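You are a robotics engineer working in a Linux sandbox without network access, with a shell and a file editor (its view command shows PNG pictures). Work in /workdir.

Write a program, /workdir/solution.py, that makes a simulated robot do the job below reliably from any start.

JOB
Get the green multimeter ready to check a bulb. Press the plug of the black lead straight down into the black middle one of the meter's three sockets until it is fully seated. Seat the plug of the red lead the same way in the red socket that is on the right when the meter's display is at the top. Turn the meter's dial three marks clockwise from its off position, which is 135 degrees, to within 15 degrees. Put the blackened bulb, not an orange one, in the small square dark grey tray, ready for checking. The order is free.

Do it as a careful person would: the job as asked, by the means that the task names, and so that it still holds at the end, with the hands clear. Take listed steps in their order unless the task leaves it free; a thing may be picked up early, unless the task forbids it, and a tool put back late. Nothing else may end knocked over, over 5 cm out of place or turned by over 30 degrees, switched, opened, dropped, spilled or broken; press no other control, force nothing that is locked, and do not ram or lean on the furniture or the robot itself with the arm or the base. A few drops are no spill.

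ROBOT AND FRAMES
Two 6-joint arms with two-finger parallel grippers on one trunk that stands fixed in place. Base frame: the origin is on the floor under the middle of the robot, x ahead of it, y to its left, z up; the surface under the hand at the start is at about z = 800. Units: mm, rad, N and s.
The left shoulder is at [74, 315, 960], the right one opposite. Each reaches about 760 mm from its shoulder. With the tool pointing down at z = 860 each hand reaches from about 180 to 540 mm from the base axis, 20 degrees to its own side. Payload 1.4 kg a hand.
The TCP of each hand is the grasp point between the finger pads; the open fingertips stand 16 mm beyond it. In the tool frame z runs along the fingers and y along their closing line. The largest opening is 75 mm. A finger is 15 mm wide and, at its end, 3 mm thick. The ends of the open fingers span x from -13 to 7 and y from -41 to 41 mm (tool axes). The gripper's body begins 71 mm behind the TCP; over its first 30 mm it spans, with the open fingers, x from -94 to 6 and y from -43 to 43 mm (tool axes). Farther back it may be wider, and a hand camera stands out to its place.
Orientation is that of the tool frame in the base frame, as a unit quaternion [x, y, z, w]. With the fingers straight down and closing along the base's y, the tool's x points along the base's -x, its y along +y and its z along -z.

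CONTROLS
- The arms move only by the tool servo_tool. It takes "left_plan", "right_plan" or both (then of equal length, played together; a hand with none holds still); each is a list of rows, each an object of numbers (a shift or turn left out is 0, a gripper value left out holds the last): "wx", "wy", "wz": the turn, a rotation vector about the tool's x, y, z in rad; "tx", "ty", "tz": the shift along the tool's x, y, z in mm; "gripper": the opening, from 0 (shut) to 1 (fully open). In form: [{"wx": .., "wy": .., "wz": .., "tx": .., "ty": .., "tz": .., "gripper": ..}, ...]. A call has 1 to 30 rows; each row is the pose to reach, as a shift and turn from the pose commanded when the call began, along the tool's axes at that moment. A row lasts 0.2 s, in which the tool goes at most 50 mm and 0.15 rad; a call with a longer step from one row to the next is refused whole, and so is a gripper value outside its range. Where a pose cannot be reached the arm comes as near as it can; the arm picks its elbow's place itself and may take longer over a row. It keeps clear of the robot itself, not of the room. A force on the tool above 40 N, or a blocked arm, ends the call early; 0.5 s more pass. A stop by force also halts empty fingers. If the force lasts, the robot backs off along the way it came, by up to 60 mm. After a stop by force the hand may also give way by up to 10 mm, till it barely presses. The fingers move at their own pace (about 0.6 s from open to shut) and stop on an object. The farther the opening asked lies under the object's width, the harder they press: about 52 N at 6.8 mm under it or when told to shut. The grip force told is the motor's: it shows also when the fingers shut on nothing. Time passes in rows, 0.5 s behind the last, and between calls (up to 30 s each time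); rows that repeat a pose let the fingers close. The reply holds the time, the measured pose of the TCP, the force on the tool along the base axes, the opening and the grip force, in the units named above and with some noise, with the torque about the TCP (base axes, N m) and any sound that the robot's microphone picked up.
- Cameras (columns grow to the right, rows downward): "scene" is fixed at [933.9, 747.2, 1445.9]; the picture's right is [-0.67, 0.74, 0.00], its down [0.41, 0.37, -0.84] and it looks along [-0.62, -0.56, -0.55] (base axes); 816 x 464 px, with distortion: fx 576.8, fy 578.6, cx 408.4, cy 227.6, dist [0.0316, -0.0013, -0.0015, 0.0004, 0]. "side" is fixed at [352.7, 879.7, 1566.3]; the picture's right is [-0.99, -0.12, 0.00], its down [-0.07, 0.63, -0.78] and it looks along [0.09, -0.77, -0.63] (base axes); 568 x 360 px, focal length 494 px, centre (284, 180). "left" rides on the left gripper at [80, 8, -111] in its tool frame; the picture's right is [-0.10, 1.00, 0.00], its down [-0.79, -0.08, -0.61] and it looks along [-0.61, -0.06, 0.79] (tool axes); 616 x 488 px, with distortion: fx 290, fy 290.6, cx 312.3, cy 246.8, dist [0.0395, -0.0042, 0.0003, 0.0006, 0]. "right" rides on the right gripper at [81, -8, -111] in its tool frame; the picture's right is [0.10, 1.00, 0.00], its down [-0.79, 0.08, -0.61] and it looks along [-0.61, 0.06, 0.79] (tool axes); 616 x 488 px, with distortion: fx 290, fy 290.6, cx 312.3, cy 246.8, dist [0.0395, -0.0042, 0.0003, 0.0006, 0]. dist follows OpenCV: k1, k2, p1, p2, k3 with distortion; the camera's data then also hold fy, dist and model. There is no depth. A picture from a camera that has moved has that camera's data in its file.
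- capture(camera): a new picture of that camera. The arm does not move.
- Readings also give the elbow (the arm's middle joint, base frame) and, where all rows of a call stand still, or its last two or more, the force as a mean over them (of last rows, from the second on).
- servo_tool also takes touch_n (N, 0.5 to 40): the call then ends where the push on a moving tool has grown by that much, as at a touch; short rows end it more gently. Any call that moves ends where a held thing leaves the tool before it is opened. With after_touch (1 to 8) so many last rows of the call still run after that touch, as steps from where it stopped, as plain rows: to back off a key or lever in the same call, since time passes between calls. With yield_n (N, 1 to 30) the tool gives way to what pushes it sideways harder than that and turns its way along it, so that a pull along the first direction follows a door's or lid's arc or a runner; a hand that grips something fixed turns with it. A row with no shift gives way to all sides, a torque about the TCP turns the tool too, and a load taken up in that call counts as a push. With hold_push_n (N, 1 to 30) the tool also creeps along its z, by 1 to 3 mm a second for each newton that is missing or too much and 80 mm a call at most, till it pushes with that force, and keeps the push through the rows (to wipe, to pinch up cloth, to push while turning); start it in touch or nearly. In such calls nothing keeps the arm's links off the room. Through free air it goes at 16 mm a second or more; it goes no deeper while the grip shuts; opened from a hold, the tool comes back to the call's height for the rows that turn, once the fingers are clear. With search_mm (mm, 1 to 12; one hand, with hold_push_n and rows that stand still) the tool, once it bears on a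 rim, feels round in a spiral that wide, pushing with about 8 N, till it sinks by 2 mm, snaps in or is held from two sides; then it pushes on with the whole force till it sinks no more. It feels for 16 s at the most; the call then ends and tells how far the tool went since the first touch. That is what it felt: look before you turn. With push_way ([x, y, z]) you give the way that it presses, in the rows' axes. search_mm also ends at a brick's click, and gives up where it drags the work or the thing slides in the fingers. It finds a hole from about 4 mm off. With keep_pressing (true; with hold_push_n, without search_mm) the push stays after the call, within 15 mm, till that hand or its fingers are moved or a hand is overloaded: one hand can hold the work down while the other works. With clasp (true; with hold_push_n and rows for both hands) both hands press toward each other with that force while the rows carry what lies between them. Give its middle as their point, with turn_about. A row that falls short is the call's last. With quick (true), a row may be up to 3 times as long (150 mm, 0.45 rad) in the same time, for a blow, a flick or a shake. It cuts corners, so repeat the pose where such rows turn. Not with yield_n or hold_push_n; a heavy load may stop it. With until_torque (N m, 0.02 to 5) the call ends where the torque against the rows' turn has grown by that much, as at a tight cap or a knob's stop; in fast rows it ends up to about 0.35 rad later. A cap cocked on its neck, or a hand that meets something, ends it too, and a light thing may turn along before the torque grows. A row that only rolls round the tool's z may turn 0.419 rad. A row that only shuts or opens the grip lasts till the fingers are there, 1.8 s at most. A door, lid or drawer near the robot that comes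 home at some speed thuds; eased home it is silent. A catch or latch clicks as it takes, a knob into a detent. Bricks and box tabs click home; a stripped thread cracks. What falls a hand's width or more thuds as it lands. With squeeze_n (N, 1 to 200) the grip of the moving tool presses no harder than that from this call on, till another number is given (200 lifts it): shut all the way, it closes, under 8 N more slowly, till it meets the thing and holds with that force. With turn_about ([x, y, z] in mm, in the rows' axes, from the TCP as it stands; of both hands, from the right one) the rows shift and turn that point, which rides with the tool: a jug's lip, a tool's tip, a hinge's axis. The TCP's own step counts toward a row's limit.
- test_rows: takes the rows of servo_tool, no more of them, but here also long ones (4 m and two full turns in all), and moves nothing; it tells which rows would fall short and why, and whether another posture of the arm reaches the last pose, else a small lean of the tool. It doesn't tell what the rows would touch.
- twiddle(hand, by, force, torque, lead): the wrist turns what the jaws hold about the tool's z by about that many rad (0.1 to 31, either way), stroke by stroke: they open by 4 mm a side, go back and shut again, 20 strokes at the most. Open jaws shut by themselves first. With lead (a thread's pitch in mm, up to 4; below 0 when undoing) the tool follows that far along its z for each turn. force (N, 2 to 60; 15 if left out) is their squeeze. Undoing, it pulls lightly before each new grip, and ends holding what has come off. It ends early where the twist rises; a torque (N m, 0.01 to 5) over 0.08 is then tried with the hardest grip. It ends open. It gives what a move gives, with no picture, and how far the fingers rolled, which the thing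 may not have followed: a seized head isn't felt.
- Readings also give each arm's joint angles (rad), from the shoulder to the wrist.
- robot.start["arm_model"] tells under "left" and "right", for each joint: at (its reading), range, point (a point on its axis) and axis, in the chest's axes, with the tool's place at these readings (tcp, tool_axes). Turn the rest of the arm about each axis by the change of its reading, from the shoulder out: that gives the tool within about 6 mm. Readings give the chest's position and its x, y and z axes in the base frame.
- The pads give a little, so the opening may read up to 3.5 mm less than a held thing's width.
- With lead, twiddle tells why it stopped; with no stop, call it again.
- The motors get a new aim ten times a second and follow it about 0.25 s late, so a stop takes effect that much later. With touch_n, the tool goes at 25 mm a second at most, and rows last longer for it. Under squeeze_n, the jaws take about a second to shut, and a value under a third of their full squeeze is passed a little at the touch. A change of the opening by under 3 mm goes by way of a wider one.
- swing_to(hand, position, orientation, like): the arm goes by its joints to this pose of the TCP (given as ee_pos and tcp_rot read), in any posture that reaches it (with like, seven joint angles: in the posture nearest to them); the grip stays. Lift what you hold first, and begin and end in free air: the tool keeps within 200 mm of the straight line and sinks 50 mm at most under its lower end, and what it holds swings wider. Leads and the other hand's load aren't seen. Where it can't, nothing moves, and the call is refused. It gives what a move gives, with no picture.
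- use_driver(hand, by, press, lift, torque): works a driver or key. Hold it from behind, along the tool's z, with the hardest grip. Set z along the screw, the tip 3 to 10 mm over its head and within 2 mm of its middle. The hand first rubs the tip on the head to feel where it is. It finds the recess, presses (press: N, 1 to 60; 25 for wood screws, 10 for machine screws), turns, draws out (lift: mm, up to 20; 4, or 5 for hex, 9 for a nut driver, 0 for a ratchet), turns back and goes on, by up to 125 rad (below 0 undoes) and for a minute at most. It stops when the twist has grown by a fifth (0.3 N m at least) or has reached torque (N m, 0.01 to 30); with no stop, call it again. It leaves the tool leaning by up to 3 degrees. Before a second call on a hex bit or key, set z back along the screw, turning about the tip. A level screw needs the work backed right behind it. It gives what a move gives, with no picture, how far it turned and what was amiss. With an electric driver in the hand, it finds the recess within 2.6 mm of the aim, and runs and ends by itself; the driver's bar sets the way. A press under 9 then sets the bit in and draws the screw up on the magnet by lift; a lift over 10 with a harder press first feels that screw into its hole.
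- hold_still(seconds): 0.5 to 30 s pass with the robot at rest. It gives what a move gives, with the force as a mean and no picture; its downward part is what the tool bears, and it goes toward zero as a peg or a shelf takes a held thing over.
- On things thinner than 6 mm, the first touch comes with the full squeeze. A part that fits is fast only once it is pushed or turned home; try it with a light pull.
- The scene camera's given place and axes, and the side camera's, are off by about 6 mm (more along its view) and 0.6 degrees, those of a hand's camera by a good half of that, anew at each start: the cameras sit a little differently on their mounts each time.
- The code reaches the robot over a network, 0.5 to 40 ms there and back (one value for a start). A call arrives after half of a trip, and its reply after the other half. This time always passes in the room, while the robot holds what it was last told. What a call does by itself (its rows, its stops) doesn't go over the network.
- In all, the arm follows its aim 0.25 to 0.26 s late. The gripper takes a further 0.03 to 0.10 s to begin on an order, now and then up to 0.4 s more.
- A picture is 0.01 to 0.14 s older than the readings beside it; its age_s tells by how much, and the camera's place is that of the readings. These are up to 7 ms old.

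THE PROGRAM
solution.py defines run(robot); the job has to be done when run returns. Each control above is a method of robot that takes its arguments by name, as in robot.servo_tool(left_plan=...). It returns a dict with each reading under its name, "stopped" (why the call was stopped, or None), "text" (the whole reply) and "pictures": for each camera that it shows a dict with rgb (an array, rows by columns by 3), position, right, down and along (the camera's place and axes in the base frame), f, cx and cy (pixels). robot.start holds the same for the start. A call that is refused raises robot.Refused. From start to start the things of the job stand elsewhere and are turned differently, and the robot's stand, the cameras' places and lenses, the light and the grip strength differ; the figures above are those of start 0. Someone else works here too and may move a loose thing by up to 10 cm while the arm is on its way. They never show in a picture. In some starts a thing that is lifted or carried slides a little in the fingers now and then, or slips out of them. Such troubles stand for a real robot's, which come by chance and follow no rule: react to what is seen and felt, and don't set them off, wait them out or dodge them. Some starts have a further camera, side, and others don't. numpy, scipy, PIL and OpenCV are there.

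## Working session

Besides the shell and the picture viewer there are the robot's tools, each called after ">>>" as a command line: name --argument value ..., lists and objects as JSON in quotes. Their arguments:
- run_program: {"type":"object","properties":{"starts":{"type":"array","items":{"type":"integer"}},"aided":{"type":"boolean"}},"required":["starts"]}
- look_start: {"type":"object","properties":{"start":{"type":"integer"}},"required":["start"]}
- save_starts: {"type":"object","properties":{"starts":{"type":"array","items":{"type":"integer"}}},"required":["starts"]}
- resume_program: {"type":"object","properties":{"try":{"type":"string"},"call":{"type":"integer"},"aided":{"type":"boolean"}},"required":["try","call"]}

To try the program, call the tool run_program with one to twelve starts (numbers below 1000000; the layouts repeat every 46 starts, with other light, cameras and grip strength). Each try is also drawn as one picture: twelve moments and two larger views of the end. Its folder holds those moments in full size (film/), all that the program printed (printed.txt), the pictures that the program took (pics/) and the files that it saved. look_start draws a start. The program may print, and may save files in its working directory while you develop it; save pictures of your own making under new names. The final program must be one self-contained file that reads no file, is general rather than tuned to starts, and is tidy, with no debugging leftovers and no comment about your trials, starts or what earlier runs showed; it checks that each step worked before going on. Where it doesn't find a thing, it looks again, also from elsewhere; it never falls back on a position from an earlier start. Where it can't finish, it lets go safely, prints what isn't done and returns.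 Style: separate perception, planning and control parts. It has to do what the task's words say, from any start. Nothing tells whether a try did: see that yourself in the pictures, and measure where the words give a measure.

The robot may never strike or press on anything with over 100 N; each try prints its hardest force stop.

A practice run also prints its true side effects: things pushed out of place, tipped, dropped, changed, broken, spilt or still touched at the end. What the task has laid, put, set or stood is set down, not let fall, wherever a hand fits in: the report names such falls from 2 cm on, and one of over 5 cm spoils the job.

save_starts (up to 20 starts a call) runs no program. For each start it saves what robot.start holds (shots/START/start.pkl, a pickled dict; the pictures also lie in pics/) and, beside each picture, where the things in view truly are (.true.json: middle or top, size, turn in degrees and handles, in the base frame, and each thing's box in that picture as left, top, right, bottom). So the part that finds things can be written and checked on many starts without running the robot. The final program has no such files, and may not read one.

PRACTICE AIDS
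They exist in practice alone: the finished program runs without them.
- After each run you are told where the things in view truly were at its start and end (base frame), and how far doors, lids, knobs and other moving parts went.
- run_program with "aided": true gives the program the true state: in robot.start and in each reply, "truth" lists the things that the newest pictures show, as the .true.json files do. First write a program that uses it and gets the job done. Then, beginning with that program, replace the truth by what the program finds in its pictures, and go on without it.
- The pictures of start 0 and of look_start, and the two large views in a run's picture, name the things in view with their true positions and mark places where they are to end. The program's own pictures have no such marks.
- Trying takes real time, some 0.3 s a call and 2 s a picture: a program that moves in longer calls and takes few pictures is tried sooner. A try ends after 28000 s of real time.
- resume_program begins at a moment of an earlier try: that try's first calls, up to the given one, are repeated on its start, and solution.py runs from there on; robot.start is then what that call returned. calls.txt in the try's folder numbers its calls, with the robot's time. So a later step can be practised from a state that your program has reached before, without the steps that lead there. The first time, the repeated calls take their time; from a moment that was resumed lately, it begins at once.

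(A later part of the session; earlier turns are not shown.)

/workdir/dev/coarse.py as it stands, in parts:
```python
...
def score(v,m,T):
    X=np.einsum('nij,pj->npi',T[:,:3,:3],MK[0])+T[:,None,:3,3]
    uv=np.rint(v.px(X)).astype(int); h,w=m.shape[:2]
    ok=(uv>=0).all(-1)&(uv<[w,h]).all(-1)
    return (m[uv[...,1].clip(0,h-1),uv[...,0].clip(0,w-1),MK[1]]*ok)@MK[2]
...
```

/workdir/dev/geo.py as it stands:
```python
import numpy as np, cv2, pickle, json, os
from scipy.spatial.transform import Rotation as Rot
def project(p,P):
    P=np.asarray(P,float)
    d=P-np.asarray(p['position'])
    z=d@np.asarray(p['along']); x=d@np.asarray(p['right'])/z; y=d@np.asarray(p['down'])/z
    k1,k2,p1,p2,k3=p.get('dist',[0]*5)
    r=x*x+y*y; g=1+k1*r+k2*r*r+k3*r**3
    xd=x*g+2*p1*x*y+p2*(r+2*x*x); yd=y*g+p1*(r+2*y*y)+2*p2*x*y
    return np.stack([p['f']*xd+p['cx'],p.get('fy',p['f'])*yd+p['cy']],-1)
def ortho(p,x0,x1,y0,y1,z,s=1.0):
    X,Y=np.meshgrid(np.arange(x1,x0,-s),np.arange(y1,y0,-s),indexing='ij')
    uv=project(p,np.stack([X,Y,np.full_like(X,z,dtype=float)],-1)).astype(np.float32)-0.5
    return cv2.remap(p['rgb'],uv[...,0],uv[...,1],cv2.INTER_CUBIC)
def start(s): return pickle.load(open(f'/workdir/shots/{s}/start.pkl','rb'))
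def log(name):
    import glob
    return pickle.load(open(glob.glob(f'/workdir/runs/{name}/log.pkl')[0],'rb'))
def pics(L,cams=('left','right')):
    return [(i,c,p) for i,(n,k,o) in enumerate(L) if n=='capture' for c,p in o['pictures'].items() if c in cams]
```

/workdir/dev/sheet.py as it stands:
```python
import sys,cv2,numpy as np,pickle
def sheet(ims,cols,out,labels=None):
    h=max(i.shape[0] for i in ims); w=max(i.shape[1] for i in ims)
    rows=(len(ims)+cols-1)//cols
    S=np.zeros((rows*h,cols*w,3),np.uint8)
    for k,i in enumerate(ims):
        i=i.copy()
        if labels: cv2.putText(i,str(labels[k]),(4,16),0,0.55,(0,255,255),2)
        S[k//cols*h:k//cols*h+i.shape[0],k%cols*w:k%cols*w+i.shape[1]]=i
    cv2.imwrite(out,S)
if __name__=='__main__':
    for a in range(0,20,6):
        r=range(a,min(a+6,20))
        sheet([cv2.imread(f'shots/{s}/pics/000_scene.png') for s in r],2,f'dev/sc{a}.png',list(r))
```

```bash
cd /workdir/dev; cat > src/a_geometry.py <<'E'
"""Get a multimeter ready: seat both leads, set the dial, put the blackened bulb in the tray.

Lengths are in mm and angles in rad; a pose is a 4 x 4 matrix, in the base frame unless
said otherwise. The parts: geometry, perception, planning, control, the job.
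"""
from collections import namedtuple
from functools import cached_property
from itertools import product

import cv2
import numpy as np
from numpy.linalg import inv, norm
from scipy.spatial.transform import Rotation

# ======================================================================================
# Geometry: poses, the arm, the shapes of the things
# ======================================================================================

DEG = np.pi / 180
UP = np.array([0.0, 0.0, 1.0])
BENCH_Z = 800.0
WORK_AREA = np.array([[290.0, -420.0], [780.0, 520.0]])  # the part of the bench in reach


def frame(position=(0, 0, 0), axes=np.eye(3)):
    pose = np.eye(4)
    pose[:3, :3], pose[:3, 3] = axes, position
    return pose


def screw(vector):
    """Pose(s) from shift and rotation vector(s), six numbers each."""
    vector = np.asarray(vector, float)
    pose = np.zeros(vector.shape[:-1] + (4, 4))
    pose[..., :3, :3] = Rotation.from_rotvec(vector[..., 3:]).as_matrix()
    pose[..., :3, 3], pose[..., 3, 3] = vector[..., :3], 1
    return pose


def unscrew(pose):
    return np.r_[pose[:3, 3], Rotation.from_matrix(pose[:3, :3]).as_rotvec()]


def turn(axis, angle):
    """Pose of a turn about the x, y or z axis."""
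    i, j = {"x": (1, 2), "y": (2, 0), "z": (0, 1)}[axis]
    pose = np.eye(4)
    pose[i, i] = pose[j, j] = np.cos(angle)
    pose[j, i] = np.sin(angle)
    pose[i, j] = -pose[j, i]
    return pose


def raised(pose, height):
    return frame((0, 0, height)) @ pose


def place(pose, points):
    """Points given in the frame of one or many poses, in the outer frame."""
    points = np.asarray(points, float) @ np.swapaxes(pose[..., :3, :3], -1, -2)
    return points + (pose[..., None, :3, 3] if pose.ndim > 2 else pose[:3, 3])


def unit(vectors):
    return vectors / (norm(vectors, axis=-1, keepdims=True) + 1e-12)


def wrap(angle):
    return (angle + np.pi) % (2 * np.pi) - np.pi


def bearing(vector):
    return np.arctan2(vector[1], vector[0])


def ramp(value, low, high):
    return np.clip((value - low) / (high - low), 0, 1)


def ring(count):
    """Unit vectors round the z axis."""
    angles = (np.arange(count) + 0.5) * 2 * np.pi / count
    return np.c_[np.cos(angles), np.sin(angles), np.zeros(count)]


def between(start, end, count):
    """Evenly spread points inside a segment."""
    share = (np.arange(count)[:, None] + 0.5) / count
    return (1 - share) * np.asarray(start, float) + share * np.asarray(end, float)


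# The arm. Joints: swivel, shoulder, elbow, wrist pitch, wrist yaw, roll.
SIDE = {"left": 1, "right": -1}
SHOULDER_OUT, UPPER_ARM, FOREARM, FOREARM_BEND, WRIST = 20.0, 264.0, 252.2, 0.2402, 74.0
WRIST_TO_TCP = np.array([44.0, 0.0, 166.2])
JOINT_LOW = np.array([-2.5, -1.53, 0.40, -1.53, -1.53, -2.05])
JOINT_HIGH = np.array([2.5, 2.05, 3.05, 1.53, 1.53, 2.05])
OPEN = 75.0


def arm_root(hand):
    return np.array([60.0, 300.0 * SIDE[hand], 960.0])


def arm_chain(hand, joints):
    """Poses of the shoulder, the elbow, the two wrist joints and the TCP."""
    shoulder = frame(arm_root(hand)) @ turn("z", joints[0]) @ frame((SHOULDER_OUT, 0, 0))
    elbow = shoulder @ turn("y", joints[1]) @ frame((0, 0, UPPER_ARM))
    pitch = elbow @ turn("y", joints[2] - FOREARM_BEND) @ frame((0, 0, FOREARM))
    yaw = pitch @ turn("y", joints[3]) @ frame((0, 0, WRIST))
    tcp = yaw @ turn("x", joints[4]) @ turn("z", joints[5]) @ frame(WRIST_TO_TCP)
    return shoulder, elbow, pitch, yaw, tcp


def tcp_pose(hand, joints):
    return arm_chain(hand, joints)[-1]


def joints_for(hand, pose):
    """Joint angles for a TCP pose; beyond the arm's reach the elbow comes out straight."""
    wrist = pose[:3, 3] - pose[:3, :3] @ WRIST_TO_TCP - arm_root(hand)
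    swivel = bearing(wrist)
    axes = turn("z", -swivel) @ pose
    slope = np.arctan2(axes[0, 2], axes[2, 2]) % (2 * np.pi)
    out = norm(wrist[:2]) - SHOULDER_OUT - WRIST * np.sin(slope)
    up = wrist[2] - WRIST * np.cos(slope)
    cosine = (out**2 + up**2 - UPPER_ARM**2 - FOREARM**2) / (2 * UPPER_ARM * FOREARM)
    bend = np.arccos(np.clip(cosine, -1, 1))
    shoulder = np.arctan2(out, up) - np.arctan2(
        FOREARM * np.sin(bend), UPPER_ARM + FOREARM * np.cos(bend))
    elbow = bend + FOREARM_BEND
    return np.array([swivel, shoulder, elbow, slope - shoulder - elbow,
                     -np.arcsin(np.clip(axes[1, 2], -1, 1)), np.arctan2(axes[1, 0], axes[1, 1])])


def tool_pose(position, heading, lean):
    """Fingers down and closing across the heading, their tips swung toward it by the lean."""
    return frame(position) @ turn("z", heading) @ turn("y", np.pi - lean)


def camera_mount(hand):
    """Nominal pose of a hand's camera (x right, y down, z along) in the tool frame."""
    side = SIDE[hand]
    right = unit(np.array([-0.0975 * side, 0.9952, 0.0]))
    along = unit(np.array([-0.6091, -0.0597 * side, 0.7908]))
    return frame((80.3, 7.8 * side, -111.3), np.c_[right, np.cross(along, right), along])


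# The meter: origin in the middle of its face, y toward the display, z up.
METER_HEIGHT = 38.0
METER_HALF = np.array([50.0, 99.0])
SOCKETS = {"spare": np.array([-22.0, -78.0, 1.0]), "black": np.array([0.0, -78.0, 1.0]),
           "red": np.array([22.0, -78.0, 1.0])}
BUTTONS = [np.array([x, 26.5, 3.0]) for x in (-25.5, -8.5, 8.5, 25.5)]
DIAL = np.array([0.0, -16.9, 0.0])
DIAL_MARK = 45 * DEG
DIAL_GOAL = 3 * DIAL_MARK

# A plug: origin at the tip of its pin, z up its barrel, x along the tail that takes the lead.
PIN_LENGTH, PLUG_HEIGHT, TAIL_HEIGHT, TAIL_LENGTH = 14.0, 32.0, 27.5, 22.0
BARREL_RADIUS, TAIL_RADII = 4.8, (4.0, 2.7)
E
cat > src/b_view.py <<'E'


# ======================================================================================
# Perception
# ======================================================================================

WOOD = np.array([150.0, 120.0, 92.0])  # pictures are balanced so that the bench has this colour


class View:
    """One picture with its lens, the camera's pose and maps of the colours in it."""

    def __init__(self, picture, pose=None):
        self.rgb = np.asarray(picture["rgb"])
        self.focal = np.array([picture["f"], picture.get("fy", picture["f"])], float)
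        self.centre = np.array([picture["cx"], picture["cy"]], float) - 0.5
        self.distortion = np.asarray(picture.get("dist", np.zeros(5)), float)
        if pose is None:
            axes = np.c_[picture["right"], picture["down"], picture["along"]]
            pose = frame(picture["position"], Rotation.from_matrix(axes).as_matrix())
        self.pose = pose
        self.clear = np.ones(self.rgb.shape[:2], np.float32)  # 0 where the robot is in the way

    @property
    def eye(self):
        return self.pose[:3, 3]

    def depth(self, points):
        return (points - self.eye) @ self.pose[:3, 2]

    def pixels(self, points):
        local = (points - self.eye) @ self.pose[:3, :3]
        x, y = (local[..., i] / np.maximum(local[..., 2], 1.0) for i in (0, 1))
        k1, k2, p1, p2, k3 = self.distortion
        r2 = np.minimum(x * x + y * y, 4.0)
        gain = 1 + r2 * (k1 + r2 * (k2 + r2 * k3)) + np.clip(2 * (p1 * y + p2 * x), -0.1, 0.1)
        return np.stack([x * gain + p2 * r2, y * gain + p1 * r2], -1) * self.focal + self.centre

    def rays(self, pixels):
        seen = ideal = (np.asarray(pixels, float) - self.centre) / self.focal
        for _ in range(4):
            r2 = (ideal**2).sum(-1, keepdims=True)
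            ideal = seen / (1 + r2 * (self.distortion[0] + r2 * self.distortion[1]))
        return np.concatenate([ideal, np.ones_like(r2)], -1) @ self.pose[:3, :3].T

    def on_level(self, pixels, height):
        """Where the rays of these pixels meet a level plane."""
        rays = self.rays(pixels)
        return self.eye + rays * (height - self.eye[2]) / np.minimum(rays[..., 2:], -1e-3)

    def hide(self, points, margin=2):
        """Mark the convex outline of these points as covered by the robot."""
        points = points[self.depth(points) > 20]
        if len(points) >= 3:
            hull = cv2.convexHull(np.rint(self.pixels(points)).astype(np.int32))
            cv2.fillConvexPoly(self.clear, hull, 0)
            cv2.polylines(self.clear, [hull], True, 0, 2 * margin)

    @cached_property
    def balanced(self):
        """The picture, smoothed a little, with the bench's wood as the colour reference."""
        image = cv2.GaussianBlur(self.rgb.astype(np.float32), (0, 0), 0.7)
        grid = np.mgrid[:image.shape[1]:5, :image.shape[0]:5].reshape(2, -1).T
        grid = grid[in_work_area(self.on_level(grid, BENCH_Z), 100)]
        r, g, b = image[grid[:, 1], grid[:, 0]].T
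        woody = (r > 1.12 * b) & (g > b) & (r > g) & (r < 1.7 * g) & (r > 60)
        wood = np.median(np.c_[r, g, b][woody], 0) if woody.sum() > 30 else WOOD
        return image * (WOOD / wood).astype(np.float32)

    @cached_property
    def shade(self):
        """Images whose value falls across an edge, going out of a region of that colour."""
        r, g, b = cv2.split(self.balanced)
        light = (r + g + b) / 3
        return {"red": (r - g) / 18, "green": (g - (r + b) / 2) / 7, "blue": b / 12,
                "light": light / 6, "black": -light / 6}

    @cached_property
    def colour(self):
        """How surely each pixel has a colour, from 0 to 1."""
        r, g, b = cv2.split(self.balanced)
        green = ramp((g - r) / (g + r + 10), 0.08, 0.2)
        grey = ramp((b + 10) / (r + 10), 0.74, 0.88) * (1 - green)
        return {
            "red": ramp((r - g) / (r + g + 20), 0.19, 0.31) * ramp((b + 5) / (g + 5), 0.65, 0.8),
            "black": ramp(np.maximum(r, g), 105, 70) * ramp((r - g) / (r + g + 20), 0.3, 0.2)
            * (1 - green),
            "blue": ramp((b - r) / (b + r + 20), 0.06, 0.11) * ramp(b, 70, 110) * (1 - green),
            "green": green, "grey": grey}


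def in_work_area(points, margin=0.0):
    spot = points[..., :2]
    return ((spot > WORK_AREA[0] - margin) & (spot < WORK_AREA[1] + margin)).all(-1)


def sample(image, pixels):
    """Values of an image at pixel positions, 0 outside it."""
    flat = np.asarray(pixels, np.float32).reshape(len(pixels), -1, 2)
    values = cv2.remap(image, flat[..., 0], flat[..., 1], cv2.INTER_LINEAR)
    return values.reshape(pixels.shape[:-1] + image.shape[2:])


def maximise(score, trials, rounds=6, count=250):
    """Cross-entropy search, begun with these trials; score takes trials and the round."""
    random = np.random.default_rng(0)
    for stage in range(rounds):
        values = score(trials, stage)
        best = trials[np.argsort(-values)[:count // 10]]
        fresh = random.multivariate_normal(best[:8].mean(0), 1.2 * np.cov(best.T), count)
        trials = np.vstack([best[:3], fresh])
    return best[0], values.max()


# --- Fitting a shape's edges -----------------------------------------------------------

Outline = namedtuple("Outline", "points along outward shade")
Fit = namedtuple("Fit", "pose spread matched share")  # spread: covariance in the thing's frame


def outline_of(pieces):
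    """One outline from pieces of (points, directions along, directions outward, shade)."""
    return Outline(*(np.concatenate([np.broadcast_to(p[i], p[0].shape) for p in pieces])
                     for i in range(3)), np.concatenate([[p[3]] * len(p[0]) for p in pieces]))


def find_edges(view, pose, outline, reach):
    """Look across an outline for the picture's edges, up to reach pixels away.

    Gives the edges' pixels and normals, where one was found and where one could be seen."""
    start = view.pixels(place(pose, outline.points))
    along, outward = (view.pixels(place(pose, outline.points + 0.2 * way)) - start
                      for way in (outline.along, outline.outward))
    normal = unit(along[:, ::-1] * [1, -1])
    normal *= np.sign((normal * outward).sum(1, keepdims=True))
    steps = np.arange(-reach - 1.5, reach + 1.6, 0.5)
    probes = start[:, None] + steps[:, None] * normal[:, None]
    profile = np.zeros(probes.shape[:2])
    for name in set(outline.shade):
        profile[outline.shade == name] = sample(view.shade[name], probes[outline.shade == name])
    clear = sample(view.clear, probes) > 0.99
    clear = clear[:, :-4] & clear[:, 4:]
    fall, steps = (profile[:, :-4] - profile[:, 4:]) * clear, steps[2:-2]
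    peaks = (fall[:, 1:-1] >= fall[:, :-2]) & (fall[:, 1:-1] >= fall[:, 2:])
    at = (fall[:, 1:-1] * peaks * np.exp(-0.5 * (steps[1:-1] / reach)**2)).argmax(1)
    rows = np.arange(len(at))
    before, peak, after = (fall[rows, at + i] for i in range(3))
    offset = steps[at + 1] + 0.25 * (before - after) / np.minimum(before - 2 * peak + after, -1e-6)
    found = (peak > 1) & peaks[rows, at]
    return start + (offset * found)[:, None] * normal, normal, found, clear[:, len(steps) // 2]


def fit_edges(views, pose, outline_from, leeway, reaches, expected=None):
    """Move a shape until its outline lies on the edges in the views.

    outline_from gives the outline for an eye in the shape's frame; leeway is how far the
    shape may plausibly be from the expected pose, along and about its own axes."""
    expected = pose if expected is None else expected
    stiffness = np.diag(1 / np.asarray(leeway, float)**2)
    nudge = np.array([0.01] * 3 + [1e-4] * 3)
    nudges = screw(np.vstack([np.zeros(6), np.diag(nudge)]))
    for reach in reaches:
        outlines = [outline_from(place(inv(pose), view.eye)) for view in views]
        edges = [find_edges(view, pose, line, reach) for view, line in zip(views, outlines)]
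        found, visible = (np.concatenate([edge[i] for edge in edges]) for i in (2, 3))
        for _ in range(4):
            misses = np.hstack([((view.pixels(place(pose @ nudges, line.points)) - edge[0])
                                 * edge[1]).sum(-1)
                                for view, line, edge in zip(views, outlines, edges)])
            slopes = (misses[1:] - misses[0]) / nudge[:, None]
            noise = max(0.5, reach / 4)
            weights = found / (noise**2 + misses[0]**2)
            spread = inv((slopes * weights) @ slopes.T + stiffness)
            pull = (slopes * weights) @ misses[0] + stiffness @ unscrew(inv(expected) @ pose)
            pose = pose @ screw(-spread @ pull)
    matched = int((found & (np.abs(misses[0]) < 0.9)).sum())
    return Fit(pose, spread, matched, matched / max(visible.sum(), 1))


# --- The fingers -----------------------------------------------------------------------

# A finger's outline as its own camera sees it, with y counted outward from the pad.
FINGER_INNER = np.array([[7.0, 0, 13.0], [0.3, 0, 9.3], [-21.3, 0, -16.4], [-38.0, 0, -42.0]])
FINGER_OUTER = np.array([[6.0, 4.5, 16.0], [6.0, 11.0, -7.8], [6.0, 16.7, -23.0], [6.0, 28, -43]])


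def finger_outline(opening):
    pieces = []
    for side, (line, way) in product((-1, 1), ((FINGER_INNER, -1), (FINGER_OUTER, 1))):
        line = (line + [0, opening / 2, 0]) * [1, side, 1]
        for start, end in zip(line, line[1:]):
            pieces.append((between(start, end, 10), unit(end - start), [0, side * way, 0], "black"))
    return outline_of(pieces)


def fit_mount(hand, pictures, opening):
    """The pose in which a hand's camera really sits, from where its fingers show."""
    views = [View(picture, camera_mount(hand)) for picture in pictures]
    outline = finger_outline(opening)
    inside, outside = (outline.points + way * outline.outward for way in (-1.2, 1.2))

    def contrast(shifts, _):
        total = 0
        for view in views:
            dark, light = (sample(view.shade["light"], view.pixels(points + shifts[:, None]))
                           for points in (inside, outside))
            total = total + np.clip(light - dark, -1, 4).mean(1)
        return total

    shift, _ = maximise(contrast, np.mgrid[-9:10:1.5, -9:10:1.5, -9:10:1.5].reshape(3, -1).T)
    fit = fit_edges(views, frame(shift), lambda eye: outline, [4, 4, 4, 0.003, 0.003, 0.003],
                    (3, 2, 2), np.eye(4))
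    return inv(fit.pose) @ camera_mount(hand), fit.share
E
cat > build.sh <<'E'
cd /workdir/dev; cat src/*.py > sol.py
E
sh build.sh; cat > fba.py <<'E'
import sol; from sol import *
from geo import start,log,pics
from scipy.optimize import least_squares
np.set_printoptions(suppress=True,linewidth=160,precision=2)
D=[(h,start(s)['pictures'][h],75,s) for s in range(36) if s!=29 for h in SIDE]
for it in range(5):
    F=[fit_mount(h,[p],g) for h,p,g,s in D]
    off=np.array([unscrew(m@inv(camera_mount(d[0]))) for (m,sh),d in zip(F,D)]); sh=np.array([f[1] for f in F])
    print('share',np.percentile(sh,[5,25,50,90]),'mean',off[sh>.5].mean(0),'sd',off[sh>.5].std(0)*[1,1,1,57,57,57])
    mean=off[sh>.5].mean(0)*[1,0,1,0,1,0]
    O=[]
    for (m,s),d in zip(F,D):
        if s<np.median(sh): continue
        v=View(d[1],m); e=find_edges(v,np.eye(4),finger_outline(75),3); v.pose=inv(screw(mean))@m; O.append((v,e))
    I0,O0=sol.FINGER_INNER.copy(),sol.FINGER_OUTER.copy()
    def f(x):
        sol.FINGER_INNER[:,[0,2]]=I0[:,[0,2]]+x[:8].reshape(4,2); sol.FINGER_OUTER[:,1:]=O0[:,1:]+x[8:].reshape(4,2)
        P=finger_outline(75).points
        return np.concatenate([((v.pixels(P)-e[0])*e[1]).sum(1)[e[2]] for v,e in O]+[x])
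    r=least_squares(f,np.zeros(16),loss='soft_l1',f_scale=.5); f(r.x)
print(sol.FINGER_INNER.round(1).tolist(),sol.FINGER_OUTER.round(1).tolist())
L=log('006_start7')
for (i,c,p),g in zip(pics(L),(75,40,10)):
    m,s=fit_mount(c,[p],g); print(g,unscrew(m@inv(camera_mount(c))),s)
for i,c,p in pics(log('005_start2'))[:8]:
    m,s=fit_mount(c,[p],75); print(unscrew(m@inv(camera_mount(c))),s)
v=View(p,m); im=cv2.resize(p['rgb'][190:400,130:520,::-1],None,fx=3,fy=3)
for u in v.pixels(finger_outline(75).points): cv2.circle(im,tuple(((u+.5-[130,190])*3).astype(int)),2,(0,255,0),-1)
cv2.imwrite('a.png',im)
E
time python3 fba.py
```

```text
share [0.48 0.57 0.61 0.67] mean [ 6.39  0.22 -4.33 -0.   -0.    0.  ] sd [3.45 2.09 3.04 0.2  0.07 0.18]
share [0.7  0.82 0.85 0.91] mean [-0.3   0.17  0.36 -0.    0.    0.  ] sd [3.22 2.07 2.97 0.16 0.07 0.12]
share [0.78 0.88 0.93 0.96] mean [ 0.01  0.17 -0.05 -0.    0.    0.  ] sd [3.25 2.08 3.02 0.18 0.1  0.14]
share [0.77 0.88 0.93 0.96] mean [ 0.    0.17 -0.05 -0.   -0.    0.  ] sd [3.25 2.08 3.02 0.18 0.1  0.13]
share [0.76 0.88 0.93 0.96] mean [ 0.    0.17 -0.04 -0.   -0.    0.  ] sd [3.25 2.08 3.02 0.18 0.1  0.13]
[[6.8, 0.0, 14.4], [-5.1, 0.0, 15.5], [-17.8, 0.0, 1.4], [-46.0, 0.0, -41.8]] [[6.0, 1.8, 16.6], [6.0, 7.3, -12.8], [6.0, 12.4, -25.1], [6.0, 18.8, -40.2]]
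75 [ 2.2  -1.41 -0.92 -0.   -0.    0.  ] 0.95
40 [ 1.72 -1.5  -0.1  -0.    0.    0.  ] 0.875
10 [-0.21 -1.58  2.68 -0.01 -0.   -0.  ] 0.825
[ 2.93 -0.26 -1.86  0.    0.   -0.  ] 0.9416666666666667
[ 2.87 -0.23 -1.92  0.    0.   -0.  ] 0.875
[ 2.9  -0.24 -1.57  0.    0.   -0.  ] 0.95
[ 2.95 -0.26 -1.77  0.    0.   -0.  ] 0.9
[ 2.97 -0.27 -1.73  0.    0.   -0.  ] 0.8833333333333333
[ 2.91 -0.25 -1.81  0.    0.   -0.  ] 0.9166666666666666
[ 2.93 -0.25 -1.87  0.    0.   -0.  ] 0.8833333333333333
[ 2.96 -0.25 -1.68  0.    0.01 -0.  ] 0.925
real	0m23.973s
user	0m20.821s
sys	0m4.743s
```

View /workdir/dev/a.png

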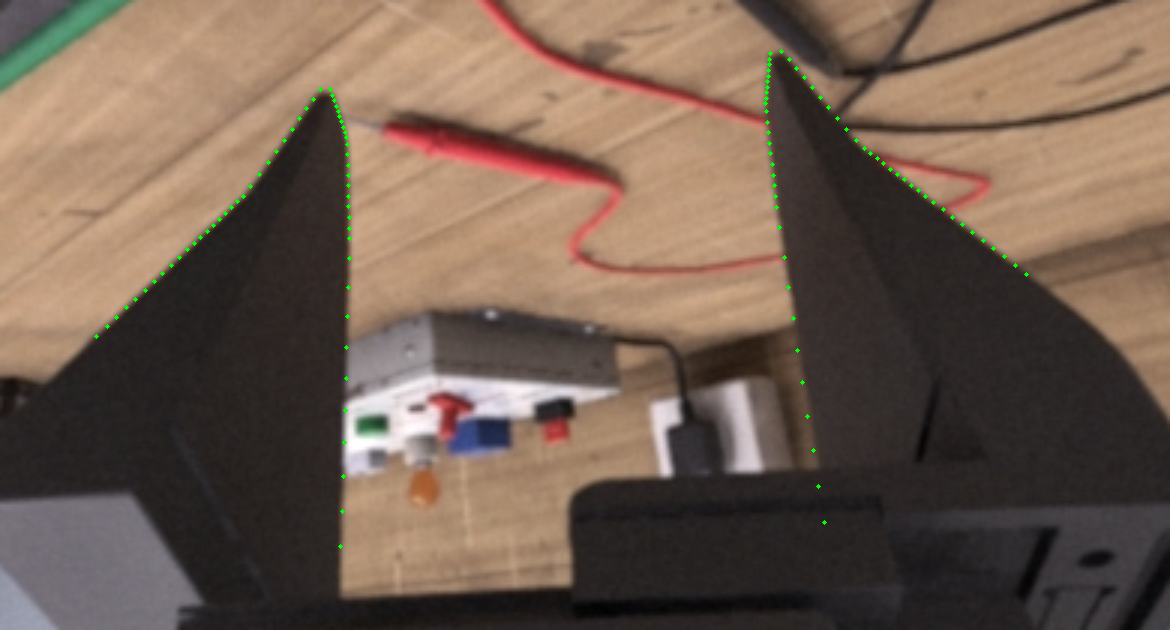

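```bash
cd /workdir/dev; python3 - <<'E'
import re
s=open('src/b_view.py').read()
s=re.sub(r"FINGER_INNER = .*\nFINGER_OUTER = .*\n","FINGER_INNER = np.array([[6.8, 0, 14.4], [-5.1, 0, 15.5], [-17.8, 0, 1.4], [-40.4, 0, -33.2]])\nFINGER_OUTER = np.array([[6, 1.8, 16.6], [6, 7.3, -12.8], [6, 12.4, -25.1], [6, 18.8, -40.2]])\n",s)
open('src/b_view.py','w').write(s)
E
cat > src/c_things.py <<'E'


# --- Flat things: the meter and the tray -------------------------------------------------

def mark_score(view, marks, poses, blur):
    """For each pose, the weighted share of a thing's marks that show their colour."""
    total = 0
    for colour, weight, points in marks:
        total = total + weight * sample(view.blurred(colour, blur),
                                        view.pixels(place(poses, points))).mean(1)
    return total


def scan_bench(view, marks, height, yaws, pitch=3.0):
    """The level pose at this height where the marks agree best with the view."""
    low, high = WORK_AREA + [[-110], [110]]
    x, y = np.meshgrid(np.arange(low[0], high[0], pitch), np.arange(low[1], high[1], pitch))
    pixels = view.pixels(np.dstack([x, y, np.full_like(x, height)]))
    plans = [cv2.GaussianBlur(sample(view.blurred(colour, 0.5), pixels), (0, 0), 1.0)
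             for colour, _, _ in marks]
    half, best = int(115 / pitch), (-np.inf, None)
    for yaw in yaws:
        total = 0
        for plan, (_, weight, points) in zip(plans, marks):
            cells = np.rint(place(turn("z", yaw), points) / pitch).astype(int) + half
            stamp = np.zeros((2 * half + 1,) * 2, np.float32)
            np.add.at(stamp, (cells[:, 1], cells[:, 0]), weight / len(points))
            total = total + cv2.filter2D(plan, -1, stamp, borderType=cv2.BORDER_CONSTANT)
        at = np.unravel_index(total.argmax(), total.shape)
        if total[at] > best[0]:
            best = total[at], frame((x[at], y[at], height)) @ turn("z", yaw)
    return best[1]


def match_marks(view, marks, guess, shift, tilt):
    """Search near a guess for the pose where the marks agree best; gives it and its score."""
    scale = np.repeat([shift, tilt], 3)
    widest = shift * view.focal[0] / max(view.depth(guess[:3, 3]), 150)

    def score(trials, stage):
        blur = round(max(0.5, 0.4 * widest * 0.62**stage), 1)
        return (mark_score(view, marks, guess @ screw(trials * scale), blur)
                - 0.003 * (trials**2).sum(1))

    best, value = maximise(score, np.random.default_rng(0).normal(size=(1200, 6)) * 0.8, 8, 400)
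    return guess @ screw(best * scale), value


METER_MARKS = [
    ("red", 0.25, np.array([b + [x, y, 0] for b in BUTTONS for x in (-4, 4) for y in (-3, 3)])),
    ("red", 0.20, np.vstack([SOCKETS[name] + 4 * ring(6) for name in ("spare", "red")])),
    ("blue", 0.10, DIAL + 23 * ring(16)),
    ("green", 0.25, np.vstack([between((s * 47, 80, 0), (s * 38, -85, 0), 12) for s in (-1, 1)]
                              + [between((28, y, 0), (-28, y, 0), 5) for y in (-96, 96)])),
    ("grey", 0.20, np.vstack([between((s * 39, 80, 0), (s * 30, -68, 0), 10) for s in (-1, 1)]
                             + [between((25, y, 0), (-25, y, 0), 4) for y in (-89, 16, 38, 87)]))]


def meter_outline(eye):
    """The edges of the meter's face; a raised part shows its foot on the side of the eye."""
    pieces = []

    def add(points, outward, near, far, shade):
        facing = ((eye - points) * outward).sum(1) > 0
        points = np.c_[points[:, :2], np.where(facing, near, far)]
        pieces.append((points, np.cross(UP, outward), outward, shade))

    def add_box(middle, half, counts, *heights_and_shade):
        for axis, side in product((0, 1), (-1, 1)):
            outward, span = side * np.eye(3)[axis], np.eye(3)[1 - axis] * (half[1 - axis] - 1.5)
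            add(middle + half[axis] * outward + between(-span, span, counts[axis]), outward,
                *heights_and_shade)

    for name in ("spare", "red"):
        add(SOCKETS[name] + 5.75 * ring(16), ring(16), -0.3, 0.8, "red")
    for button in BUTTONS:
        add_box(button, (6.65, 4.8), (2, 4), 1.5, 3.0, "red")
    add(DIAL + 24.9 * ring(40), ring(40), 0, 0, "blue")
    add_box(np.array([0, 57.85, 0]), (32.1, 21.05), (7, 10), 0.7, 0.7, "light")
    for start, end, count in (((43.4, 70, 0), (34.3, -76, 0), 24),
                              ((-34.3, -76, 0), (-43.4, 70, 0), 24),
                              ((22, -93.6, 0), (-22, -93.6, 0), 8),
                              ((-30, 92.3, 0), (30, 92.3, 0), 10)):
        add(between(start, end, count), np.cross(unit(np.subtract(end, start)), UP),
            -0.9, 0.2, "green")
    return outline_of(pieces)


def spot_meter(view):
    """The meter's rough pose from anywhere in the view, and how well it matches."""
    guess = scan_bench(view, METER_MARKS, BENCH_Z + METER_HEIGHT, np.arange(0, 360, 6) * DEG)
    return max((match_marks(view, METER_MARKS, guess @ turn("z", yaw), 8, 0.05)
                for yaw in (0, np.pi)), key=lambda match: match[1])


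def fit_meter(view, guess, shift=5.0, tilt=0.03):
    """The meter's exact pose near a guess that may be off by about shift and tilt, or None."""
    rough, _ = match_marks(view, METER_MARKS, guess, shift, tilt)
    fits = [fit_edges([view], start, meter_outline, np.repeat([shift, tilt], 3),
                      (6, 4, 3, 2, 2), guess) for start in (rough, guess)]
    fit = max(fits, key=lambda fit: fit.matched)
    return fit if fit.matched >= 45 and fit.share >= 0.55 else None


POINTER = np.array([-15.0, 0.0, 13.5])  # middle of the white stroke on the dial when it is off


def read_dial(view, meter):
    """How far the dial is turned clockwise from off, or None if its stroke does not show."""
    angles = np.arange(-15, 196) * DEG
    poses = meter @ screw(np.c_[np.tile(DIAL, (len(angles), 1)), np.outer(-angles, UP)])
    stroke = POINTER + between((-4, 0, 0), (4, 0, 0), 7)
    on, left, right = (sample(view.shade["light"], view.pixels(place(poses, stroke + [0, y, 0])))
                       for y in (0, -2.6, 2.6))
    contrast = (on - np.maximum(left, right)).mean(1)
    return angles[contrast.argmax()] if contrast.max() > 8 else None


def square(half, height, count):
    side = between((half, -0.8 * half, height), (half, 0.8 * half, height), count)
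    return np.vstack([place(turn("z", k * np.pi / 2), side) for k in range(4)])


TRAY_HALF, TRAY_HEIGHT, TRAY_FLOOR = 55.0, 20.0, 3.0
TRAY_MARKS = [("dull", 0.7, square(48, 0, 8)), ("dull", 0.3, np.vstack([square(32, 0, 4), square(12, 0, 2)])),
              ("dull", -0.8, square(68, 0, 10))]


def spot_tray(view):
    """The pose of the tray's middle, and how well it matches."""
    guess = scan_bench(view, TRAY_MARKS, BENCH_Z + TRAY_HEIGHT / 2, np.arange(0, 90, 6) * DEG)
    return match_marks(view, TRAY_MARKS, guess, 3, 0.02)


# --- Small things: the plugs and the bulb ------------------------------------------------

def silhouette_score(view, colour, poses, balls, blur):
    """For each pose, how well a chain of balls (x, y, z, radius) fills a patch of colour."""
    centres = place(poses, balls[:, :3])
    sideways = unit(np.cross(centres[0, 0] - view.eye, view.pose[:3, 1]))
    spokes = ring(10)[:, :2] @ [sideways, unit(np.cross(centres[0, 0] - view.eye, sideways))]
    gap = 1.2 + 1.3 * view.depth(centres[0, 0]) / view.focal[0]
    inner = centres[:, :, None] + 0.6 * balls[:, 3, None, None] * spokes
    outer = centres[:, :, None] + (balls[:, 3, None, None] + gap) * spokes
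    plane = np.linalg.svd(spokes)[2][:2].T.astype(np.float32)
    flat_outer, flat_centres = (p.astype(np.float32) @ plane for p in (outer, centres))
    free = np.ones(outer.shape[:3], bool)
    for i, radius in enumerate(balls[:, 3]):
        free &= ((flat_outer - flat_centres[:, i, None, None])**2).sum(-1) > (radius + 0.8 * gap)**2
    image = view.blurred(colour, blur)
    spill = (sample(image, view.pixels(outer)) * free).sum((1, 2)) / free.sum((1, 2))
    return sample(image, view.pixels(inner)).mean((1, 2)) - spill


def thick_spots(view, colour, height, radius, limit=12):
    """Points at this height that lie in a patch of colour about twice the radius wide."""
    patch = (view.blurred(colour, 0.5) > 0.45).astype(np.uint8)
    room = cv2.GaussianBlur(cv2.distanceTransform(patch, cv2.DIST_L2, 5), (0, 0), 0.6)
    rows, columns = np.nonzero((room >= cv2.dilate(room, np.ones((5, 5)))) & (room > 1.4))
    points = view.on_level(np.c_[columns, rows], height)
    size = room[rows, columns] * view.depth(points) / view.focal[0] / radius
    spots = []
    for i in np.argsort(np.abs(size - 1.05)):
        if (0.65 < size[i] < 1.7 and in_work_area(points[i])
                and all(norm(points[i] - other) > 2 * radius for other in spots)):
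            spots.append(points[i])
    return spots


PLUG_BALLS = np.array([[0, 0, 17.5, 5.0], [0, 0, 23, 4.8], [0, 0, 28.5, 5.0], [8, 0, TAIL_HEIGHT, 3.6],
                       [14, 0, TAIL_HEIGHT, 3.2], [19.5, 0, TAIL_HEIGHT, 2.8], [26, 0, TAIL_HEIGHT, 1.6]])
PLUG_HEAD = np.array([0.0, 0.0, 25.0])


def plug_outline(eye):
    """The silhouette of a plug's barrel and tail, about its head."""
    eye = eye + PLUG_HEAD
    parts = [(np.array([0, 0, PIN_LENGTH]), np.array([0, 0, PLUG_HEIGHT]), (BARREL_RADIUS,) * 2),
             (np.array([0, 0, TAIL_HEIGHT]), np.array([TAIL_LENGTH, 0, TAIL_HEIGHT]), TAIL_RADII)]
    points, along, outward = [], [], []
    for index, (start, end, radii) in enumerate(parts):
        across = unit(np.cross(end - start, eye - start))
        lines = [(between(start + s * radii[0] * across, end + s * radii[1] * across, 12),
                  np.tile(unit(end - start), (12, 1)), np.tile(s * across, (12, 1)))
                 for s in (-1, 1)]
        if index == 0:
            near = ring(20) @ unit(eye * [1, 1, 0]) > 0
            for middle, spokes in ((start, ring(20)[near]), (end, ring(20)[~near])):
                lines.append((middle + (BARREL_RADIUS - 0.3) * spokes, np.cross(UP, spokes),
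                              spokes + unit(2 * middle - start - end)))
        p, a, o = (np.vstack(column) for column in zip(*lines))
        start, end, radii = parts[1 - index]
        offsets = between(start, end, 12)[None] - p[:, None]
        apart = norm(np.cross(offsets, unit(p - eye)[:, None]), axis=2) - np.linspace(*radii, 12)
        keep = apart.min(1) > 0.8
        points.append(p[keep] - PLUG_HEAD), along.append(a[keep]), outward.append(o[keep])
    return np.vstack(points), np.vstack(along), np.vstack(outward)


def fit_plug(views, colour, guess, leeway, reaches=(3, 2, 2), expected=None):
    """The plug's exact pose near a guess; the leeway is that of its head."""
    head = frame(PLUG_HEAD)
    fit = fit_edges(views, guess @ head, lambda eye: outline_of([(*plug_outline(eye), colour)]),
                    leeway, reaches, None if expected is None else expected @ head)
    return fit._replace(pose=fit.pose @ inv(head))


def match_standing_plug(view, colour, head):
    """The pose of a plug standing on its pin with its head near this point, and its score."""
    def poses(trials):
        result = np.tile(np.eye(4), (len(trials), 1, 1))
        result[:, :3, :3] = Rotation.from_euler("ZYX", trials[:, 2:]).as_matrix()
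        result[:, :3, 3] = head + np.c_[trials[:, :2], np.zeros(len(trials))]
        return result @ frame(-PLUG_HEAD)

    def score(trials, stage):
        return (silhouette_score(view, colour, poses(trials), PLUG_BALLS, 0.5)
                - 0.5 * (trials[:, 3:]**2).sum(1))

    trials = np.array([[x, y, yaw * DEG, 0, 0] for x in (-3, 0, 3) for y in (-3, 0, 3)
                       for yaw in range(0, 360, 15)])
    first = trials[score(trials, 0).argmax()]
    scatter = np.random.default_rng(0).normal(size=(150, 5)) * [2, 2, 0.2, 0.08, 0.08]
    best, value = maximise(score, first + scatter, 4, 120)
    return poses(best[None])[0], value
E
python3 - <<'E'
s=open('src/b_view.py').read()
s=s.replace('''  # 0 where the robot is in the way
''','''  # 0 where the robot is in the way
        self._blurred = {}
''')
s=s.replace('''            "green": green, "grey": grey}
''','''            "dull": grey * ramp(g, 150, 125), "green": green, "grey": grey}

    def blurred(self, colour, blur):
        """A colour's map without the robot in it, blurred by so many pixels."""
        if (colour, blur) not in self._blurred:
            self._blurred[colour, blur] = cv2.GaussianBlur(
                self.colour[colour] * self.clear, (0, 0), blur)
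        return self._blurred[colour, blur]
''')
open('src/b_view.py','w').write(s)
E
sh build.sh; cat > pba.py <<'E'
import sol,time; from sol import *
from geo import start,log,pics
from sheet import sheet
from scipy.optimize import least_squares
np.set_printoptions(suppress=True,linewidth=160,precision=2)
D=[];ims=[]
for nm in('004_start3','005_start2','005_start10'):
    L=log(nm); T={t['name']:t for t in L[0][2]['truth']}
    for i,c,p in pics(L,('left',)):
        v=View(p)
        for col in('red','black'):
            t0=time.time()
            R=[match_standing_plug(v,col,s) for s in thick_spots(v,col,825,5) if v.depth(s)<330]
            R.sort(key=lambda r:-r[1]); tr=T[col+' lead plug']; out=[]
            for P,sc in R[:2]:
                f=fit_plug([v],col,P,[4,4,4,.1,.1,.3]); ok=norm(P[:2,3]-tr['centre'][:2])<35
                if sc>0.55: out.append('%s %.2f e%.2f yaw%4d d%d'%('OK' if ok else 'xx',sc,f.share,wrap(bearing(f.pose[:,0])-tr['yaw']*DEG)/DEG,v.depth(P[:3,3])))
                if ok and f.share>.6 and v.depth(P[:3,3])<200: D.append([v,col,f.pose,P])
            if out: print(nm[-2:],i,col,out,round(time.time()-t0,2))
def setp(x): sol.PIN_LENGTH,sol.TAIL_HEIGHT,sol.TAIL_RADII=x[0],x[1],(x[2],x[3]); sol.BARREL_RADIUS=x[4]
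def cost(x):
    setp(x); tot=[]
    for d in D:
        v,col,P,P0=d
        f=fit_plug([v],col,P,[4,4,3,.1,.1,.3],(2,),P0); H=f.pose@frame(PLUG_HEAD)
        o=outline_of([(*plug_outline(place(inv(H),v.eye)),col)]); e=find_edges(v,H,o,2)
        m=((v.pixels(place(H,o.points))-e[0])*e[1]).sum(1); tot.append(np.log1p((np.where(e[2],m,2)/.4)**2).mean()+0.002*(f.pose[2,3]-800)**2/9)
    return np.mean(tot)
from scipy.optimize import minimize
x0=np.array([14,27.5,4,2.7,4.8]); r=minimize(cost,x0,method='Nelder-Mead',options=dict(maxfev=120,initial_simplex=np.vstack([x0,x0+np.diag([1,.7,.3,.3,.2])]))); print(len(D),r.x,r.fun,cost(x0)); setp(r.x)
for v,col,P,P0 in D[:24]:
    H=fit_plug([v],col,P,[4,4,3,.1,.1,.3],(2,2),P0).pose@frame(PLUG_HEAD); c=v.pixels(H[:3,3]); im=cv2.resize(cv2.getRectSubPix(v.rgb,(80,80),tuple(c)),None,fx=3,fy=3,interpolation=cv2.INTER_CUBIC)[...,::-1].copy()
    for u in v.pixels(place(H,plug_outline(place(inv(H),v.eye))[0])): cv2.circle(im,tuple(np.rint((u-c+40)*3-.5).astype(int)),1,(0,255,0),-1)
    ims.append(im)
sheet(ims,6,'a.png')
E
time python3 pba.py
```

```text
t3 3 red ['OK 0.94 e1.00 yaw -92 d306', 'xx 0.85 e0.66 yaw  58 d340'] 0.1
t3 3 black ['OK 0.91 e1.00 yaw -90 d251', 'xx 0.82 e0.46 yaw-155 d352'] 0.53
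t3 5 red ['OK 0.86 e0.60 yaw -97 d305', 'OK 0.80 e0.60 yaw -96 d308'] 0.12
t3 5 black ['OK 0.90 e1.00 yaw -89 d240', 'xx 0.82 e0.57 yaw -66 d319'] 0.5
t3 7 red ['OK 0.92 e1.00 yaw -94 d324', 'OK 0.92 e1.00 yaw -94 d324'] 0.07
t3 7 black ['OK 0.86 e1.00 yaw -88 d265', 'xx 0.75 e0.57 yaw -66 d345'] 0.51
t3 9 red ['xx 0.68 e0.38 yaw  12 d225', 'xx 0.65 e0.38 yaw  15 d238'] 0.08
t3 9 black ['OK 0.89 e1.00 yaw -89 d266', 'OK 0.88 e1.00 yaw -90 d269'] 0.46
t3 11 red ['xx 0.70 e0.37 yaw  25 d259', 'xx 0.70 e0.42 yaw  27 d242'] 0.05
t3 11 black ['OK 0.83 e0.88 yaw 106 d268', 'xx 0.75 e0.33 yaw -75 d210'] 0.38
t3 13 red ['OK 0.84 e0.33 yaw  26 d321', 'xx 0.62 e0.31 yaw -42 d275'] 0.07
t3 13 black ['OK 0.94 e1.00 yaw -92 d249', 'OK 0.93 e1.00 yaw -91 d248'] 0.31
t3 15 black ['OK 0.95 e1.00 yaw -92 d286', 'xx 0.78 e0.50 yaw -82 d292'] 0.16
t3 17 black ['OK 0.94 e0.95 yaw -90 d176', 'xx 0.74 e0.37 yaw -64 d244'] 0.08
t3 19 red ['OK 0.94 e0.92 yaw -96 d234', 'OK 0.93 e0.91 yaw -96 d235'] 0.12
t3 19 black ['xx 0.73 e0.32 yaw-110 d227', 'xx 0.69 e0.10 yaw-107 d208'] 0.21
t3 21 red ['OK 0.93 e0.96 yaw -95 d299', 'xx 0.76 e0.30 yaw  56 d345'] 0.05
t3 21 black ['OK 0.86 e0.90 yaw-153 d220', 'xx 0.74 e0.65 yaw  96 d312'] 0.33
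t3 23 red ['OK 0.81 e0.21 yaw -73 d163', 'OK 0.74 e0.75 yaw -97 d156'] 0.05
t3 23 black ['xx 0.80 e0.63 yaw -66 d227', 'xx 0.74 e0.55 yaw -68 d220'] 0.14
t3 25 red ['xx 0.57 e0.19 yaw 120 d257', 'xx 0.57 e0.19 yaw -24 d254'] 0.06
t3 25 black ['OK 0.92 e1.00 yaw -87 d246', 'xx 0.67 e0.38 yaw -66 d176'] 0.4
t3 31 red ['OK 0.90 e0.90 yaw  51 d330', 'xx 0.61 e0.26 yaw -27 d254'] 0.08
t3 31 black ['OK 0.92 e1.00 yaw -87 d246', 'xx 0.70 e0.40 yaw -70 d270'] 0.46
t3 33 black ['OK 0.84 e0.59 yaw  88 d287', 'OK 0.79 e0.70 yaw  89 d280'] 0.14
t2 4 red ['OK 0.93 e1.00 yaw -83 d222', 'OK 0.92 e1.00 yaw -83 d222'] 0.09
t2 4 black ['xx 0.73 e0.45 yaw -11 d261', 'xx 0.71 e0.38 yaw   7 d257'] 0.24
t2 6 red ['OK 0.92 e0.84 yaw -79 d292', 'xx 0.80 e0.21 yaw 126 d287'] 0.13
t2 6 black ['OK 0.91 e1.00 yaw -85 d269', 'xx 0.73 e0.57 yaw   0 d316'] 0.4
t2 8 red ['xx 0.90 e0.53 yaw 175 d210', 'xx 0.88 e0.51 yaw 174 d210'] 0.14
t2 8 black ['xx 0.78 e0.50 yaw  -3 d205', 'xx 0.77 e0.61 yaw  -4 d201'] 0.36
t2 10 red ['OK 0.93 e0.98 yaw -80 d240', 'xx 0.69 e0.55 yaw 129 d258'] 0.1
t2 10 black ['xx 0.76 e0.67 yaw 170 d277', 'xx 0.76 e0.45 yaw -57 d325'] 0.27
t2 12 red ['OK 0.93 e0.78 yaw -77 d206', 'xx 0.84 e0.22 yaw 173 d301'] 0.14
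t2 12 black ['xx 0.78 e0.36 yaw -20 d247', 'xx 0.77 e0.39 yaw  -6 d264'] 0.29
t2 14 red ['OK 0.92 e0.96 yaw -83 d190', 'xx 0.86 e0.43 yaw 173 d256'] 0.08
t2 14 black ['xx 0.84 e0.58 yaw -68 d326', 'xx 0.76 e0.60 yaw 165 d260'] 0.32
t2 16 red ['OK 0.93 e1.00 yaw -84 d179', 'xx 0.85 e0.37 yaw 173 d176'] 0.13
t2 16 black ['OK 0.95 e1.00 yaw -85 d151', 'xx 0.69 e0.67 yaw 168 d209'] 0.08
t2 18 red ['OK 0.94 e0.98 yaw -82 d157', 'OK 0.92 e0.98 yaw -83 d157'] 0.16
t2 18 black ['xx 0.80 e0.38 yaw  -9 d192', 'xx 0.61 e0.18 yaw   0 d118'] 0.21
t2 20 red ['OK 0.80 e0.67 yaw 144 d238', 'xx 0.80 e0.15 yaw 107 d346'] 0.11
t2 20 black ['OK 0.96 e1.00 yaw -83 d195', 'OK 0.88 e0.78 yaw -82 d191'] 0.48
t2 22 red ['OK 0.93 e1.00 yaw -83 d197', 'OK 0.85 e1.00 yaw -82 d202'] 0.08
t2 22 black ['OK 0.94 e1.00 yaw -85 d174', 'xx 0.82 e0.58 yaw 164 d227'] 0.26
t2 24 red ['OK 0.92 e0.83 yaw 142 d247', 'xx 0.72 e0.37 yaw 176 d339'] 0.11
t2 24 black ['OK 0.90 e0.98 yaw -86 d173', 'xx 0.79 e0.39 yaw  -5 d271'] 0.23
10 4 red ['xx 0.92 e0.39 yaw 144 d159', 'xx 0.87 e0.41 yaw -34 d175'] 0.2
10 4 black ['xx 0.80 e0.37 yaw  22 d219', 'xx 0.77 e0.55 yaw  91 d247'] 0.59
10 6 red ['xx 0.91 e0.36 yaw 137 d181', 'xx 0.87 e0.48 yaw -42 d197'] 0.17
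10 6 black ['xx 0.80 e0.39 yaw  28 d243', 'xx 0.76 e0.45 yaw -65 d256'] 0.56
10 8 red ['xx 0.92 e0.15 yaw 138 d154', 'xx 0.91 e0.32 yaw 149 d147'] 0.14
10 8 black ['xx 0.80 e0.45 yaw -73 d232', 'xx 0.80 e0.34 yaw  36 d209'] 0.64
10 10 red ['OK 0.92 e1.00 yaw -85 d181', 'xx 0.80 e0.29 yaw 135 d278'] 0.08
10 10 black ['OK 0.83 e0.96 yaw -85 d182', 'xx 0.81 e0.46 yaw  31 d277'] 0.26
10 12 red ['OK 0.93 e1.00 yaw -84 d169', 'xx 0.89 e0.40 yaw -43 d245'] 0.09
10 12 black ['xx 0.80 e0.60 yaw 102 d272', 'xx 0.78 e0.44 yaw 114 d266'] 0.29
10 14 red ['OK 0.94 e0.68 yaw -86 d149', 'OK 0.86 e0.48 yaw  86 d156'] 0.09
10 14 black ['xx 0.87 e0.51 yaw -80 d186', 'xx 0.87 e0.40 yaw 106 d185'] 0.22
10 16 red ['OK 0.95 e0.94 yaw -86 d169', 'xx 0.78 e0.33 yaw 147 d276'] 0.11
10 16 black ['OK 0.92 e0.90 yaw -86 d172', 'xx 0.82 e0.76 yaw -82 d259'] 0.43
10 18 red ['OK 0.96 e0.90 yaw -85 d143', 'xx 0.85 e0.22 yaw 133 d200'] 0.1
10 18 black ['OK 0.86 e1.00 yaw -85 d168', 'xx 0.63 e0.43 yaw-159 d330'] 0.06
10 20 red ['OK 0.94 e0.91 yaw -88 d162', 'OK 0.92 e0.87 yaw -87 d163'] 0.12
10 20 black ['OK 0.92 e1.00 yaw -87 d147', 'OK 0.92 e1.00 yaw -88 d146'] 0.13
24 [14.89 27.82  3.96  2.44  4.79] 0.41032857679637275 0.5106427129677203
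real	0m21.479s
user	0m21.114s
sys	0m0.366s
```

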